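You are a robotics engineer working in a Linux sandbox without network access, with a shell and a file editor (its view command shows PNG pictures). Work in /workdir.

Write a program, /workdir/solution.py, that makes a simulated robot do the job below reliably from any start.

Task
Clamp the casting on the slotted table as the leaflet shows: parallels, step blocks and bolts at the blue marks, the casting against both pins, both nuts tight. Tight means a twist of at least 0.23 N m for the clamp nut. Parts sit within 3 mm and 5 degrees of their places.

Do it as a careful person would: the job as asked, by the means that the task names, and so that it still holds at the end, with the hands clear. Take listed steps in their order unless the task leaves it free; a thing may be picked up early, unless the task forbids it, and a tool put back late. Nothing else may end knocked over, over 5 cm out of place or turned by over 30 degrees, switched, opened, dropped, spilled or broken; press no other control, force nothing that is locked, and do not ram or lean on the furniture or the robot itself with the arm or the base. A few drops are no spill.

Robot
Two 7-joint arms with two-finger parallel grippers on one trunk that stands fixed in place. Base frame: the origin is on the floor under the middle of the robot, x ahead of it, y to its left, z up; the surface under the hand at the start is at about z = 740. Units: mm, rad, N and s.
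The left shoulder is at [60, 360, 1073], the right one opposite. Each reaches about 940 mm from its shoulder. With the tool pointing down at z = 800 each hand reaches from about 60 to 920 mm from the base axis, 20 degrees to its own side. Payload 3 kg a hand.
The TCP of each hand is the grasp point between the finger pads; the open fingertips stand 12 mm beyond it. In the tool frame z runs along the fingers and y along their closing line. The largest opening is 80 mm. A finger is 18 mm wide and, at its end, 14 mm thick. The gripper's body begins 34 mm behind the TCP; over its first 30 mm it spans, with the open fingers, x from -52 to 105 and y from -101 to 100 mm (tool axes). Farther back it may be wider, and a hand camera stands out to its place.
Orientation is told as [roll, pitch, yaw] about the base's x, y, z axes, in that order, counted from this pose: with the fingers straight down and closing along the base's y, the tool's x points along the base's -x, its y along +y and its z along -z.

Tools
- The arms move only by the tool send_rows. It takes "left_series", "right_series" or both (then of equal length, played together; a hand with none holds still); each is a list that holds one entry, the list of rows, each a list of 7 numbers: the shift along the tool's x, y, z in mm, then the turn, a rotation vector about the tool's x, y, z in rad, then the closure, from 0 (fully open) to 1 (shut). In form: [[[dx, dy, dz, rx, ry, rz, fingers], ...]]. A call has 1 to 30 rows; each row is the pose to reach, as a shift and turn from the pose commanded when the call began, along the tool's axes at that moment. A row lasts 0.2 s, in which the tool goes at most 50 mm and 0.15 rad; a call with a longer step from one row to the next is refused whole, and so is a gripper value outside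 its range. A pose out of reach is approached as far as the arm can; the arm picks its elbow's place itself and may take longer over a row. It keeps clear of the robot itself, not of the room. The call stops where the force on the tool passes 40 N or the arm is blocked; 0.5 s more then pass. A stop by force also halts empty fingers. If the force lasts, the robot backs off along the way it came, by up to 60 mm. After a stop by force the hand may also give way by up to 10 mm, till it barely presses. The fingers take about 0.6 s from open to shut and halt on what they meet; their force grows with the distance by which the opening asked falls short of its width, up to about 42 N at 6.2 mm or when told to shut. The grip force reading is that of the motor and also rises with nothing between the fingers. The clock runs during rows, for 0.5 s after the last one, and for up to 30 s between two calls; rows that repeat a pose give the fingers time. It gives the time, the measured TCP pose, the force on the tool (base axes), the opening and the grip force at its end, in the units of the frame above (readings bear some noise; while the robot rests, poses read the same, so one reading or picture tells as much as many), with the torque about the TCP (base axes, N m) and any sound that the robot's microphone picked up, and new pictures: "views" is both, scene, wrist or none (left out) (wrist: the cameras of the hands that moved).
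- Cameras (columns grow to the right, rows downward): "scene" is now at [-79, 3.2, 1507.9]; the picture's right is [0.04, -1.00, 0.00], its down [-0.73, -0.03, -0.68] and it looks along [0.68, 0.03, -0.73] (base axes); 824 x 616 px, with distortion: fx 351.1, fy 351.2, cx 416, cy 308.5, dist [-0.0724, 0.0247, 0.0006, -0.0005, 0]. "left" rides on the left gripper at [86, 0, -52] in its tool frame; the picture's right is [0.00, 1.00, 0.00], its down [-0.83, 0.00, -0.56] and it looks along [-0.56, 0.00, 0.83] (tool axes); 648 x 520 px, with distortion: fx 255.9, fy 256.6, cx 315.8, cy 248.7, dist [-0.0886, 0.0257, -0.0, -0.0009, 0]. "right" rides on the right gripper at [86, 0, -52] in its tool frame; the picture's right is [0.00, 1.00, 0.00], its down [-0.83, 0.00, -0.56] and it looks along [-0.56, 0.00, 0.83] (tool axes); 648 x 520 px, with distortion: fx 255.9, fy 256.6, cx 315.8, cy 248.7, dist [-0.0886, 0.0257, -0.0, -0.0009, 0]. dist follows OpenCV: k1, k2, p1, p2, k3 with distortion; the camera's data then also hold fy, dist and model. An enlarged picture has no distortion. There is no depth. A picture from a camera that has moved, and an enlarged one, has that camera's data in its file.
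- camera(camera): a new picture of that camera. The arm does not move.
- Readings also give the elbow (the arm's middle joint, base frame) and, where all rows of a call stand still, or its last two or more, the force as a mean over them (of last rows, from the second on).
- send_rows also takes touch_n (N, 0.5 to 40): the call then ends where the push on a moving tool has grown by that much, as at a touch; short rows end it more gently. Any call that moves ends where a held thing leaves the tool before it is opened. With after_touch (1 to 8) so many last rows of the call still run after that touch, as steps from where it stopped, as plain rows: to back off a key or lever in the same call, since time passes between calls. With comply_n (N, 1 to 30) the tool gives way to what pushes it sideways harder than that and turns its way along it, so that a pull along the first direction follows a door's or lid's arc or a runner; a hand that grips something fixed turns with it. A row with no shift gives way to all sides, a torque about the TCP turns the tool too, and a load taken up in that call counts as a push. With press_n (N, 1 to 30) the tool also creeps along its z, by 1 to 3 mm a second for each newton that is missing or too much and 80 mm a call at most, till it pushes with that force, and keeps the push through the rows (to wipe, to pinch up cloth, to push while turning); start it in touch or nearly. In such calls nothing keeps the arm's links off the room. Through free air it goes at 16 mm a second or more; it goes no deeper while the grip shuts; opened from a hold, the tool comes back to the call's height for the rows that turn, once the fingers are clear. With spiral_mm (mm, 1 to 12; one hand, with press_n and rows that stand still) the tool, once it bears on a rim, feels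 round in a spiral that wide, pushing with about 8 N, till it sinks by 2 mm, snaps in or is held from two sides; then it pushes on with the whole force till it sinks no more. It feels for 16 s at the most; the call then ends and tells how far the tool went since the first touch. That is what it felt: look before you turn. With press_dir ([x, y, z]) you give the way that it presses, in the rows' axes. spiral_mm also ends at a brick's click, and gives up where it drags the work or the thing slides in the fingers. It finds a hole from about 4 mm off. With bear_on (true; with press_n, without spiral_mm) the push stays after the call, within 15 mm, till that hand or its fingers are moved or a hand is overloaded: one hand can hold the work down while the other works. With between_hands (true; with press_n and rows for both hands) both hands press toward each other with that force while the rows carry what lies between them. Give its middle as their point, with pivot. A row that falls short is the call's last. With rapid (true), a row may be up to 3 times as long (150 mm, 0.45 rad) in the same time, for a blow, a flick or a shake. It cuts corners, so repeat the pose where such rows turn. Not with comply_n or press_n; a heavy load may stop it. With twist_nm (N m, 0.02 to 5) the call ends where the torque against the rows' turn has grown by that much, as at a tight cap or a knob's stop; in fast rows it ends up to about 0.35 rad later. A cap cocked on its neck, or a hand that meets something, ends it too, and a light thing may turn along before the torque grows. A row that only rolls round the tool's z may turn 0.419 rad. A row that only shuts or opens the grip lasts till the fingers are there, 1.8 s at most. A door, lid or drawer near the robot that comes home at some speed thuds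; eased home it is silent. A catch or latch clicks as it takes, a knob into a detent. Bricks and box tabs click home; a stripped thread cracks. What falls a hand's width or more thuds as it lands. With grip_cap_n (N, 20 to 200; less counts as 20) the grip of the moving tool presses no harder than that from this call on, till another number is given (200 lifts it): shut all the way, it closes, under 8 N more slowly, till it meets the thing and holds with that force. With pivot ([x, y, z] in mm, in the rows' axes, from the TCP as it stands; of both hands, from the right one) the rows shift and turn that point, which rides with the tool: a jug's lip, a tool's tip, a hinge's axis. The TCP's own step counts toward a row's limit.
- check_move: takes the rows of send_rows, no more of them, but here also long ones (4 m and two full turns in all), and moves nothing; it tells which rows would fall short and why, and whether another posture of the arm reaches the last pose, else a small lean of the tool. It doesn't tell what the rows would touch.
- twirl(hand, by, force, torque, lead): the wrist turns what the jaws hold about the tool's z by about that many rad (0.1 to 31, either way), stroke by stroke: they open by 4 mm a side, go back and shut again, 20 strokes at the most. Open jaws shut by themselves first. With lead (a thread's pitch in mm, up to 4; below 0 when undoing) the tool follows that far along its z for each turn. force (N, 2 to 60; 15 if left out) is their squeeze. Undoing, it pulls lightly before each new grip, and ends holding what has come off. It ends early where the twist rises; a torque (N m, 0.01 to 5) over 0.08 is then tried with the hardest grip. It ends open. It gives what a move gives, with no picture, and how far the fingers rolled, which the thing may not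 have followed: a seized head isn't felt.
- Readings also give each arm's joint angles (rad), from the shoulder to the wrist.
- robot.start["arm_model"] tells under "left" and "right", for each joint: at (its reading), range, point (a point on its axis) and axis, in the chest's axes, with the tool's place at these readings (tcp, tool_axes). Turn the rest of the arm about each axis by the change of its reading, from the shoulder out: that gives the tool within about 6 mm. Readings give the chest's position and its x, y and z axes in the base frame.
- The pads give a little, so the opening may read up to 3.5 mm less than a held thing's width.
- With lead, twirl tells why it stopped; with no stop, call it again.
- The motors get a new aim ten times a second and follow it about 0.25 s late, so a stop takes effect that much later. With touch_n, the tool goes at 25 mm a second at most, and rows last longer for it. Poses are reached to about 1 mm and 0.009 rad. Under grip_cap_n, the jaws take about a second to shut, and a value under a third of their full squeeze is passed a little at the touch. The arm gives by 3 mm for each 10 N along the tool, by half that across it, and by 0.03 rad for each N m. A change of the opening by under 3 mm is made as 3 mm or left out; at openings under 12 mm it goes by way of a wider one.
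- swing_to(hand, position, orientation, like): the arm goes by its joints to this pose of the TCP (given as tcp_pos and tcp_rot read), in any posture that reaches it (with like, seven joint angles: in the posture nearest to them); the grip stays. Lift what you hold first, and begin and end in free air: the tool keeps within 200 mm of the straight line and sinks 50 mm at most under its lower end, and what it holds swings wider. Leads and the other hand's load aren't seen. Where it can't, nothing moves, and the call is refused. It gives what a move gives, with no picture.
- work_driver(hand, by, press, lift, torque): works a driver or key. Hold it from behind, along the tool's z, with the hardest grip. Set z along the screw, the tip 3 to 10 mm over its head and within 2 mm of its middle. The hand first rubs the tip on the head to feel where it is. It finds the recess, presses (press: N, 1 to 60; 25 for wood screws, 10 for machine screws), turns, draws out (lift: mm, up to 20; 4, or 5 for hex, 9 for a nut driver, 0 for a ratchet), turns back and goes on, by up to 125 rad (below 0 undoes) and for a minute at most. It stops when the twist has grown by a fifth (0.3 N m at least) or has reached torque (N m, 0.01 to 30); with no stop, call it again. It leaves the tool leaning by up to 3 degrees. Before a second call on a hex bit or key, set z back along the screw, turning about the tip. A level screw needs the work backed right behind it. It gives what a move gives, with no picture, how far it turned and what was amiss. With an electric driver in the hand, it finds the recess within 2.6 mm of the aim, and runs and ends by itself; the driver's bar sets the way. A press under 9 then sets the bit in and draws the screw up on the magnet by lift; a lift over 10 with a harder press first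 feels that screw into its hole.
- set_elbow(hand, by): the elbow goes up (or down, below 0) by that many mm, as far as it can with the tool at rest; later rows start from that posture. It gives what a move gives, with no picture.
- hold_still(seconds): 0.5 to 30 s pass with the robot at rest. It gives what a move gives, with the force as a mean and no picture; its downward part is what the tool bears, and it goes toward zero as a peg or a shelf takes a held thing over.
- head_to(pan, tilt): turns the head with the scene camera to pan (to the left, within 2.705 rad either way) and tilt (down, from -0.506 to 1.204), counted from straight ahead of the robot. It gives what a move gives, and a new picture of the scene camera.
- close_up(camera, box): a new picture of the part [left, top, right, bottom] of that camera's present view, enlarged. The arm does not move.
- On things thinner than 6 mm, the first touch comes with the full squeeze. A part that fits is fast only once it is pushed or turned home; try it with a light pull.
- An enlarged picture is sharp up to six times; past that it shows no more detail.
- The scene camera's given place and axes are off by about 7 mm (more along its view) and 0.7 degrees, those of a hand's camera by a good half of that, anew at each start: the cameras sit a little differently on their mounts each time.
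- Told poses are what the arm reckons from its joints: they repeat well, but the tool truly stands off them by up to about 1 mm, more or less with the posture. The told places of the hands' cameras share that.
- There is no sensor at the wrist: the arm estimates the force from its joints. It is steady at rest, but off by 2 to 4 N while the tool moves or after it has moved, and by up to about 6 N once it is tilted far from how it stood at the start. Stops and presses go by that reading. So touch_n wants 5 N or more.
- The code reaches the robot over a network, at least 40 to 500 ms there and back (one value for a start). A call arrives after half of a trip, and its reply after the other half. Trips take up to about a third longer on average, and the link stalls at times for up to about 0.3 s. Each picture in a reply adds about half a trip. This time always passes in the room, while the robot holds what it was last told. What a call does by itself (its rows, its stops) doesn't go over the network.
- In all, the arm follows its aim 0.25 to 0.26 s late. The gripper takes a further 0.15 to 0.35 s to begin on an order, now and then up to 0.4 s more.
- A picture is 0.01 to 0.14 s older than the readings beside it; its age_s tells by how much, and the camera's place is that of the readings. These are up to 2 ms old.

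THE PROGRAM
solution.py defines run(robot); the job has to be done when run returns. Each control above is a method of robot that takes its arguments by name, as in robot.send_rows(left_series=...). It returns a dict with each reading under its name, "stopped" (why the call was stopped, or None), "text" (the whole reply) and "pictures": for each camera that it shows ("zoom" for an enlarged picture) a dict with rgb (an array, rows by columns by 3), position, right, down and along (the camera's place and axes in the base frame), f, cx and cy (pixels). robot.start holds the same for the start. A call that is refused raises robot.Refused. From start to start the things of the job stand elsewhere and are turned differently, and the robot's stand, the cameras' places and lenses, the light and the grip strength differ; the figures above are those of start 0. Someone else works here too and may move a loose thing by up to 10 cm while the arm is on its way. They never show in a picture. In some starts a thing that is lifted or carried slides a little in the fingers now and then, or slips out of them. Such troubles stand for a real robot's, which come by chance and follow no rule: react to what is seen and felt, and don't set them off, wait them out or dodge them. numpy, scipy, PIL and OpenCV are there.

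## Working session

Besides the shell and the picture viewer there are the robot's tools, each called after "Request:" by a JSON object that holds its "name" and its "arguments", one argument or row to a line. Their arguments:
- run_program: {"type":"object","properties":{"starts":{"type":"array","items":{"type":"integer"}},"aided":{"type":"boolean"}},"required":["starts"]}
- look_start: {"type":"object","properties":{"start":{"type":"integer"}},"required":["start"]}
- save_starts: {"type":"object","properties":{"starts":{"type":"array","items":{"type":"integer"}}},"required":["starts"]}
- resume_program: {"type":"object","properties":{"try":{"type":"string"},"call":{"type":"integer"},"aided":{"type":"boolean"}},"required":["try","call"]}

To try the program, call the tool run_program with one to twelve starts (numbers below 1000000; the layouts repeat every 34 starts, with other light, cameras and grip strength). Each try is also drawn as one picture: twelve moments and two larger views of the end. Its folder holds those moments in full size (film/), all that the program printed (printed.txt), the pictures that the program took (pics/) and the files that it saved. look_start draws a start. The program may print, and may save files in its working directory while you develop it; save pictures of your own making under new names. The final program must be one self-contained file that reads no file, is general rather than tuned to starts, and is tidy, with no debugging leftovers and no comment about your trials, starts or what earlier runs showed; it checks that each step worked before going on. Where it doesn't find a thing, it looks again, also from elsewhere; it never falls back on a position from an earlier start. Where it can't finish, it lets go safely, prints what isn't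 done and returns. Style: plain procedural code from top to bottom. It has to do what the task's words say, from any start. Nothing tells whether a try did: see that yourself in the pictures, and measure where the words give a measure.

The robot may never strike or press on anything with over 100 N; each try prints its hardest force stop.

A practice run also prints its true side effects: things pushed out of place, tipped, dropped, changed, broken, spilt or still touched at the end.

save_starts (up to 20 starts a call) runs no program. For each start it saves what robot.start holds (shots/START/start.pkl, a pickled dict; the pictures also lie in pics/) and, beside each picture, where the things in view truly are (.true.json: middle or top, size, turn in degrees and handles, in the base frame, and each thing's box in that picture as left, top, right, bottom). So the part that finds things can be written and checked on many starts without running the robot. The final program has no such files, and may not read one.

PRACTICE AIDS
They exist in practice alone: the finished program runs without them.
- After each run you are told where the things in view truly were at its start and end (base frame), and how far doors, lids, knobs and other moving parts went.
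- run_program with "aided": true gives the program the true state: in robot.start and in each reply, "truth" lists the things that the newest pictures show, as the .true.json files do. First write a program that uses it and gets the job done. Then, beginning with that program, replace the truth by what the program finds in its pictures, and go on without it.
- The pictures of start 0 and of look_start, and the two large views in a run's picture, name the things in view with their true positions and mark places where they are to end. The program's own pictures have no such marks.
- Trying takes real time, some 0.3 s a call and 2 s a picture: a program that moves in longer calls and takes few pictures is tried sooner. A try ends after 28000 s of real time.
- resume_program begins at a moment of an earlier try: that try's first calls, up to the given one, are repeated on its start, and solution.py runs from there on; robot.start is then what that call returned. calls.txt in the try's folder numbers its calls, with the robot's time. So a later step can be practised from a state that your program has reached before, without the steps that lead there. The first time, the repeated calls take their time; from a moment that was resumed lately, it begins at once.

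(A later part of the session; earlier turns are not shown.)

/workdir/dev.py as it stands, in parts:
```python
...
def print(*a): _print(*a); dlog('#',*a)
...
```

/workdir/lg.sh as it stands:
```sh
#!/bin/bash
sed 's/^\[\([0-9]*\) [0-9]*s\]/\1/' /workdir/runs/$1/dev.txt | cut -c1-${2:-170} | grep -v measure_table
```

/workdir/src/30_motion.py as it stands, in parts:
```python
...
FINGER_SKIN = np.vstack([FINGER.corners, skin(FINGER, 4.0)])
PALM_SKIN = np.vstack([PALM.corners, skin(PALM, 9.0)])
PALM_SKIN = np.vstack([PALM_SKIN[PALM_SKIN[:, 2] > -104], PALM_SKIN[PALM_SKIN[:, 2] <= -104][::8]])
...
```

Request:
{"name": "run_program", "arguments": {
  "starts": [35,36,37,41,44,45],
  "aided": true
}}

```text
start 35: the program ran to its end; ended at 1295 s after 765 calls; force stops 0; side effects: none; picture: runs/022_start35/film.png
truly, at the start (base frame, mm): slotted table middle [584.0, 100.0, 756.0], turned -80.0 degrees; aluminium casting middle [658.0, 426.0, 768.0], turned -71.0 degrees; stop pin middle [439.0, 401.0, 763.0], turned 95.0 degrees; tee bolt middle [486.0, 381.0, 796.0], turned -90.0 degrees; steel parallel middle [752.0, -289.0, 756.0], turned -49.0 degrees; step block middle [671.0, 289.0, 773.0], turned 47.0 degrees; strap clamp middle [591.0, 400.0, 766.0], turned -90.0 degrees; clamp washer middle [570.0, 300.0, 762.0], turned -90.0 degrees; stop pin middle [442.0, -364.0, 763.0], turned -61.0 degrees; tee bolt middle [494.0, -237.0, 796.0], turned -91.0 degrees; steel parallel middle [648.0, -251.0, 761.0], turned 59.0 degrees; step block middle [683.0, -163.0, 773.0], turned 73.0 degrees; strap clamp middle [598.0, -260.0, 766.0], turned -91.0 degrees; clamp washer middle [581.0, -160.0, 762.0], turned -91.0 degrees; clamp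 nut middle [394.0, 294.0, 748.0], turned -105.0 degrees; clamp nut middle [530.0, -194.0, 760.0], turned -42.0 degrees
truly, at the end (base frame, mm): slotted table middle [584.0, 100.0, 756.0], turned -80.0 degrees; aluminium casting middle [584.0, 100.0, 806.0], turned -80.0 degrees; stop pin middle [611.0, 135.0, 783.0], turned 91.0 degrees; tee bolt middle [573.0, 159.0, 798.0], turned -86.0 degrees; step block middle [555.0, 195.0, 793.0], turned -80.0 degrees; strap clamp middle [572.0, 168.0, 820.0], turned 100.0 degrees; clamp washer middle [573.0, 159.0, 829.0], turned -85.0 degrees; stop pin middle [622.0, 76.0, 783.0], turned -56.0 degrees; tee bolt middle [596.0, 41.0, 798.0], turned -85.0 degrees; steel parallel middle [569.0, 97.0, 781.0], turned 100.0 degrees; step block middle [588.0, 0.0, 793.0], turned -80.0 degrees; strap clamp middle [597.0, 31.0, 820.0], turned -81.0 degrees; clamp washer middle [595.0, 41.0, 829.0], turned -65.0 degrees; clamp nut middle [573.0, 159.0, 840.0], turned 14.0 degrees; clamp nut middle [596.0, 41.0, 840.0], turned 110.0 degrees; clamp parts board middle [586.0, 355.0, 752.0], turned -90.0 degrees
The casting is clamped.

start 36: the program ran to its end; ended at 1382 s after 754 calls; force stops 0; side effects: none; picture: runs/022_start36/film.png
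truly, at the start (base frame, mm): slotted table middle [618.0, 1.0, 756.0], turned -101.0 degrees; aluminium casting middle [724.0, 364.0, 767.0], turned 27.0 degrees; stop pin middle [570.0, 411.0, 763.0], turned -20.0 degrees; tee bolt middle [478.0, 283.0, 796.0], turned -89.0 degrees; steel parallel middle [773.0, -408.0, 755.0], turned 143.0 degrees; step block middle [654.0, 216.0, 773.0], turned 43.0 degrees; strap clamp middle [582.0, 304.0, 766.0], turned -89.0 degrees; clamp washer middle [564.0, 204.0, 762.0], turned -89.0 degrees; stop pin middle [420.0, -397.0, 763.0], turned -112.0 degrees; tee bolt middle [505.0, -351.0, 796.0], turned -93.0 degrees; steel parallel middle [691.0, -388.0, 761.0], turned 57.0 degrees; step block middle [693.0, -301.0, 773.0], turned -180.0 degrees; strap clamp middle [609.0, -377.0, 766.0], turned -93.0 degrees; clamp washer middle [594.0, -276.0, 762.0], turned -93.0 degrees; clamp nut middle [455.0, 230.0, 760.0], turned 116.0 degrees; clamp nut middle [533.0, -200.0, 748.0], turned 123.0 degrees
truly, at the end (base frame, mm): slotted table middle [618.0, 1.0, 756.0], turned -101.0 degrees; aluminium casting middle [618.0, 1.0, 806.0], turned -101.0 degrees; stop pin middle [656.0, 24.0, 783.0], turned -47.0 degrees; tee bolt middle [630.0, 59.0, 798.0], turned -107.0 degrees; step block middle [625.0, 100.0, 793.0], turned -101.0 degrees; strap clamp middle [631.0, 68.0, 820.0], turned 78.0 degrees; clamp washer middle [629.0, 60.0, 829.0], turned -106.0 degrees; stop pin middle [645.0, -35.0, 783.0], turned -77.0 degrees; tee bolt middle [607.0, -58.0, 798.0], turned -106.0 degrees; steel parallel middle [603.0, 3.0, 781.0], turned 79.0 degrees; step block middle [587.0, -95.0, 793.0], turned -101.0 degrees; strap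 clamp middle [605.0, -68.0, 820.0], turned -102.0 degrees; clamp washer middle [607.0, -59.0, 829.0], turned -47.0 degrees; clamp nut middle [630.0, 59.0, 840.0], turned -114.0 degrees; clamp nut middle [607.0, -58.0, 840.0], turned -157.0 degrees; clamp parts board middle [606.0, -331.0, 752.0], turned -93.0 degrees
The casting is clamped.

start 37: the program ran to its end; ended at 654 s after 376 calls; force stops 0; side effects: none; picture: runs/022_start37/film.png
truly, at the start (base frame, mm): slotted table middle [615.0, 52.0, 756.0], turned -90.0 degrees; aluminium casting middle [742.0, 281.0, 764.0], turned 109.0 degrees; stop pin middle [504.0, 436.0, 763.0], turned -73.0 degrees; tee bolt middle [480.0, 330.0, 796.0], turned -90.0 degrees; steel parallel middle [690.0, -366.0, 761.0], turned 100.0 degrees; step block middle [636.0, 213.0, 773.0], turned 22.0 degrees; strap clamp middle [585.0, 350.0, 766.0], turned -90.0 degrees; clamp washer middle [565.0, 250.0, 762.0], turned -90.0 degrees; stop pin middle [551.0, -360.0, 775.0], turned -156.0 degrees; tee bolt middle [483.0, -329.0, 796.0], turned -82.0 degrees; steel parallel middle [644.0, -349.0, 761.0], turned 96.0 degrees; step block middle [687.0, -138.0, 761.0], turned -90.0 degrees; strap clamp middle [590.0, -335.0, 766.0], turned -82.0 degrees; clamp washer middle [557.0, -239.0, 762.0], turned -82.0 degrees; clamp nut middle [490.0, 260.0, 760.0], turned -90.0 degrees; clamp nut middle [441.0, -121.0, 748.0], turned 165.0 degrees
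truly, at the end (base frame, mm): slotted table middle [615.0, 52.0, 756.0], turned -90.0 degrees; aluminium casting middle [616.0, 52.0, 806.0], turned 90.0 degrees; stop pin middle [649.0, 82.0, 783.0], turned -70.0 degrees; tee bolt middle [614.0, 112.0, 797.0], turned -93.0 degrees; steel parallel middle [629.0, 54.0, 781.0], turned 90.0 degrees; step block middle [636.0, 213.0, 773.0], turned 22.0 degrees; strap clamp middle [585.0, 350.0, 766.0], turned -90.0 degrees; clamp washer middle [565.0, 250.0, 762.0], turned -90.0 degrees; stop pin middle [649.0, 22.0, 783.0], turned -160.0 degrees; tee bolt middle [483.0, -329.0, 796.0], turned -82.0 degrees; steel parallel middle [601.0, 53.0, 781.0], turned 90.0 degrees; step block middle [687.0, -138.0, 761.0], turned -90.0 degrees; strap clamp middle [590.0, -335.0, 766.0], turned -82.0 degrees; clamp washer middle [557.0, -239.0, 762.0], turned -82.0 degrees; clamp nut middle [490.0, 260.0, 760.0], turned -90.0 degrees; clamp nut middle [441.0, -121.0, 748.0], turned 165.0 degrees
Mishap: the parallel is not where it was.
Mishap: the fingers met something at the bolt.
Mishap: the fingers met something at the bolt.
Mishap: the fingers met something at the bolt.
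Mishap: the fingers met something at the bolt.
Mishap: the fingers met something at the bolt.
Giving up: too many mishaps.
Not done: the right bolt is not in its place; the right step block is not in its place; the left step block is not in its place; the left strap is not in its place; the right strap is not in its place; the right washer is not in its place; the left washer is not in its place; the right nut is not in its place; the left nut is not in its place.

start 41: the program ran to its end; ended at 1369 s after 760 calls; force stops 0; side effects: none; picture: runs/022_start41/film.png
truly, at the start (base frame, mm): slotted table middle [636.0, -88.0, 756.0], turned -71.0 degrees; aluminium casting middle [685.0, 348.0, 764.0], turned 124.0 degrees; stop pin middle [563.0, 379.0, 763.0], turned -81.0 degrees; tee bolt middle [524.0, 202.0, 796.0], turned -80.0 degrees; steel parallel middle [791.0, -416.0, 749.0], turned -81.0 degrees; step block middle [701.0, 140.0, 773.0], turned 172.0 degrees; strap clamp middle [624.0, 239.0, 766.0], turned -80.0 degrees; clamp washer middle [622.0, 138.0, 762.0], turned -80.0 degrees; stop pin middle [461.0, -411.0, 763.0], turned -94.0 degrees; tee bolt middle [509.0, -388.0, 796.0], turned -94.0 degrees; steel parallel middle [678.0, -449.0, 761.0], turned 76.0 degrees; step block middle [682.0, -314.0, 773.0], turned 117.0 degrees; strap clamp middle [612.0, -415.0, 766.0], turned -94.0 degrees; clamp washer middle [599.0, -314.0, 762.0], turned -94.0 degrees; clamp nut middle [570.0, 185.0, 760.0], turned 170.0 degrees; clamp nut middle [460.0, -310.0, 752.0], turned -92.0 degrees
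truly, at the end (base frame, mm): slotted table middle [636.0, -88.0, 756.0], turned -71.0 degrees; aluminium casting middle [637.0, -89.0, 806.0], turned 110.0 degrees; stop pin middle [658.0, -49.0, 783.0], turned -115.0 degrees; tee bolt middle [617.0, -31.0, 798.0], turned -76.0 degrees; steel parallel middle [622.0, -93.0, 781.0], turned -70.0 degrees; step block middle [592.0, 2.0, 793.0], turned -71.0 degrees; strap clamp middle [614.0, -23.0, 820.0], turned 109.0 degrees; clamp washer middle [617.0, -31.0, 829.0], turned -112.0 degrees; stop pin middle [678.0, -105.0, 783.0], turned -70.0 degrees; tee bolt middle [656.0, -145.0, 798.0], turned -76.0 degrees; steel parallel middle [650.0, -83.0, 781.0], turned 110.0 degrees; step block middle [658.0, -186.0, 793.0], turned -71.0 degrees; strap clamp middle [660.0, -153.0, 820.0], turned -70.0 degrees; clamp washer middle [656.0, -145.0, 829.0], turned -76.0 degrees; clamp nut middle [617.0, -31.0, 840.0], turned -87.0 degrees; clamp nut middle [656.0, -144.0, 840.0], turned 63.0 degrees
The casting is clamped.

start 44: the program ran to its end; ended at 1678 s after 808 calls; force stops 0; side effects: none; picture: runs/022_start44/film.png
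truly, at the start (base frame, mm): slotted table middle [677.0, -11.0, 756.0], turned -83.0 degrees; aluminium casting middle [753.0, 334.0, 768.0], turned 27.0 degrees; stop pin middle [545.0, 387.0, 763.0], turned 47.0 degrees; tee bolt middle [550.0, 266.0, 796.0], turned -89.0 degrees; steel parallel middle [866.0, -370.0, 756.0], turned -167.0 degrees; step block middle [788.0, 180.0, 773.0], turned 39.0 degrees; strap clamp middle [655.0, 288.0, 766.0], turned -89.0 degrees; clamp washer middle [636.0, 187.0, 762.0], turned -89.0 degrees; stop pin middle [635.0, -392.0, 775.0], turned 143.0 degrees; tee bolt middle [605.0, -316.0, 796.0], turned -98.0 degrees; steel parallel middle [759.0, -382.0, 761.0], turned 117.0 degrees; step block middle [778.0, -271.0, 773.0], turned -131.0 degrees; strap clamp middle [706.0, -352.0, 766.0], turned -98.0 degrees; clamp washer middle [701.0, -250.0, 762.0], turned -98.0 degrees; clamp nut middle [540.0, 187.0, 760.0], turned -173.0 degrees; clamp nut middle [512.0, -304.0, 748.0], turned -159.0 degrees
truly, at the end (base frame, mm): slotted table middle [677.0, -11.0, 756.0], turned -83.0 degrees; aluminium casting middle [678.0, -11.0, 806.0], turned -82.0 degrees; stop pin middle [707.0, 23.0, 783.0], turned 53.0 degrees; tee bolt middle [669.0, 49.0, 798.0], turned -88.0 degrees; steel parallel middle [663.0, -12.0, 781.0], turned -82.0 degrees; step block middle [653.0, 86.0, 793.0], turned -83.0 degrees; strap clamp middle [669.0, 57.0, 820.0], turned 96.0 degrees; clamp washer middle [670.0, 49.0, 829.0], turned -139.0 degrees; stop pin middle [714.0, -36.0, 783.0], turned -172.0 degrees; tee bolt middle [686.0, -70.0, 798.0], turned -88.0 degrees; step block middle [678.0, -110.0, 793.0], turned -83.0 degrees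; strap clamp middle [686.0, -79.0, 820.0], turned -83.0 degrees; clamp washer middle [685.0, -70.0, 829.0], turned -77.0 degrees; clamp nut middle [669.0, 49.0, 840.0], turned -54.0 degrees; clamp nut middle [686.0, -70.0, 840.0], turned -15.0 degrees; clamp parts board middle [707.0, -306.0, 752.0], turned -98.0 degrees
Mishap: the pin does not go into its hole.
The casting is clamped.

start 45: the program ran to its end; ended at 1429 s after 754 calls; force stops 0; side effects: none; picture: runs/022_start45/film.png
truly, at the start (base frame, mm): slotted table middle [728.0, 99.0, 756.0], turned -94.0 degrees; aluminium casting middle [798.0, 528.0, 768.0], turned 67.0 degrees; stop pin middle [550.0, 566.0, 763.0], turned 116.0 degrees; tee bolt middle [603.0, 446.0, 796.0], turned -90.0 degrees; steel parallel middle [813.0, -288.0, 761.0], turned -98.0 degrees; step block middle [823.0, 432.0, 773.0], turned 98.0 degrees; strap clamp middle [707.0, 467.0, 766.0], turned -90.0 degrees; clamp washer middle [688.0, 367.0, 762.0], turned -90.0 degrees; stop pin middle [648.0, -261.0, 775.0], turned -15.0 degrees; tee bolt middle [610.0, -203.0, 796.0], turned -98.0 degrees; steel parallel middle [744.0, -264.0, 761.0], turned 76.0 degrees; step block middle [821.0, -155.0, 773.0], turned -53.0 degrees; strap clamp middle [711.0, -238.0, 766.0], turned -98.0 degrees; clamp washer middle [705.0, -136.0, 762.0], turned -98.0 degrees; clamp nut middle [502.0, 369.0, 748.0], turned -100.0 degrees; clamp nut middle [586.0, -41.0, 748.0], turned -135.0 degrees
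truly, at the end (base frame, mm): slotted table middle [728.0, 99.0, 756.0], turned -94.0 degrees; aluminium casting middle [728.0, 99.0, 806.0], turned -93.0 degrees; stop pin middle [763.0, 126.0, 783.0], turned 93.0 degrees; tee bolt middle [733.0, 158.0, 798.0], turned -99.0 degrees; step block middle [723.0, 199.0, 793.0], turned -93.0 degrees; strap clamp middle [733.0, 167.0, 820.0], turned 85.0 degrees; clamp washer middle [732.0, 158.0, 829.0], turned -130.0 degrees; stop pin middle [760.0, 67.0, 783.0], turned 42.0 degrees; tee bolt middle [724.0, 39.0, 798.0], turned -99.0 degrees; steel parallel middle [713.0, 100.0, 781.0], turned 87.0 degrees; step block middle [710.0, 0.0, 793.0], turned -93.0 degrees; strap clamp middle [723.0, 30.0, 820.0], turned -93.0 degrees; clamp washer middle [723.0, 38.0, 829.0], turned -46.0 degrees; clamp nut middle [733.0, 158.0, 840.0], turned 16.0 degrees; clamp nut middle [724.0, 39.0, 840.0], turned 16.0 degrees; clamp parts board middle [703.0, 422.0, 752.0], turned -90.0 degrees
The casting is clamped.
```

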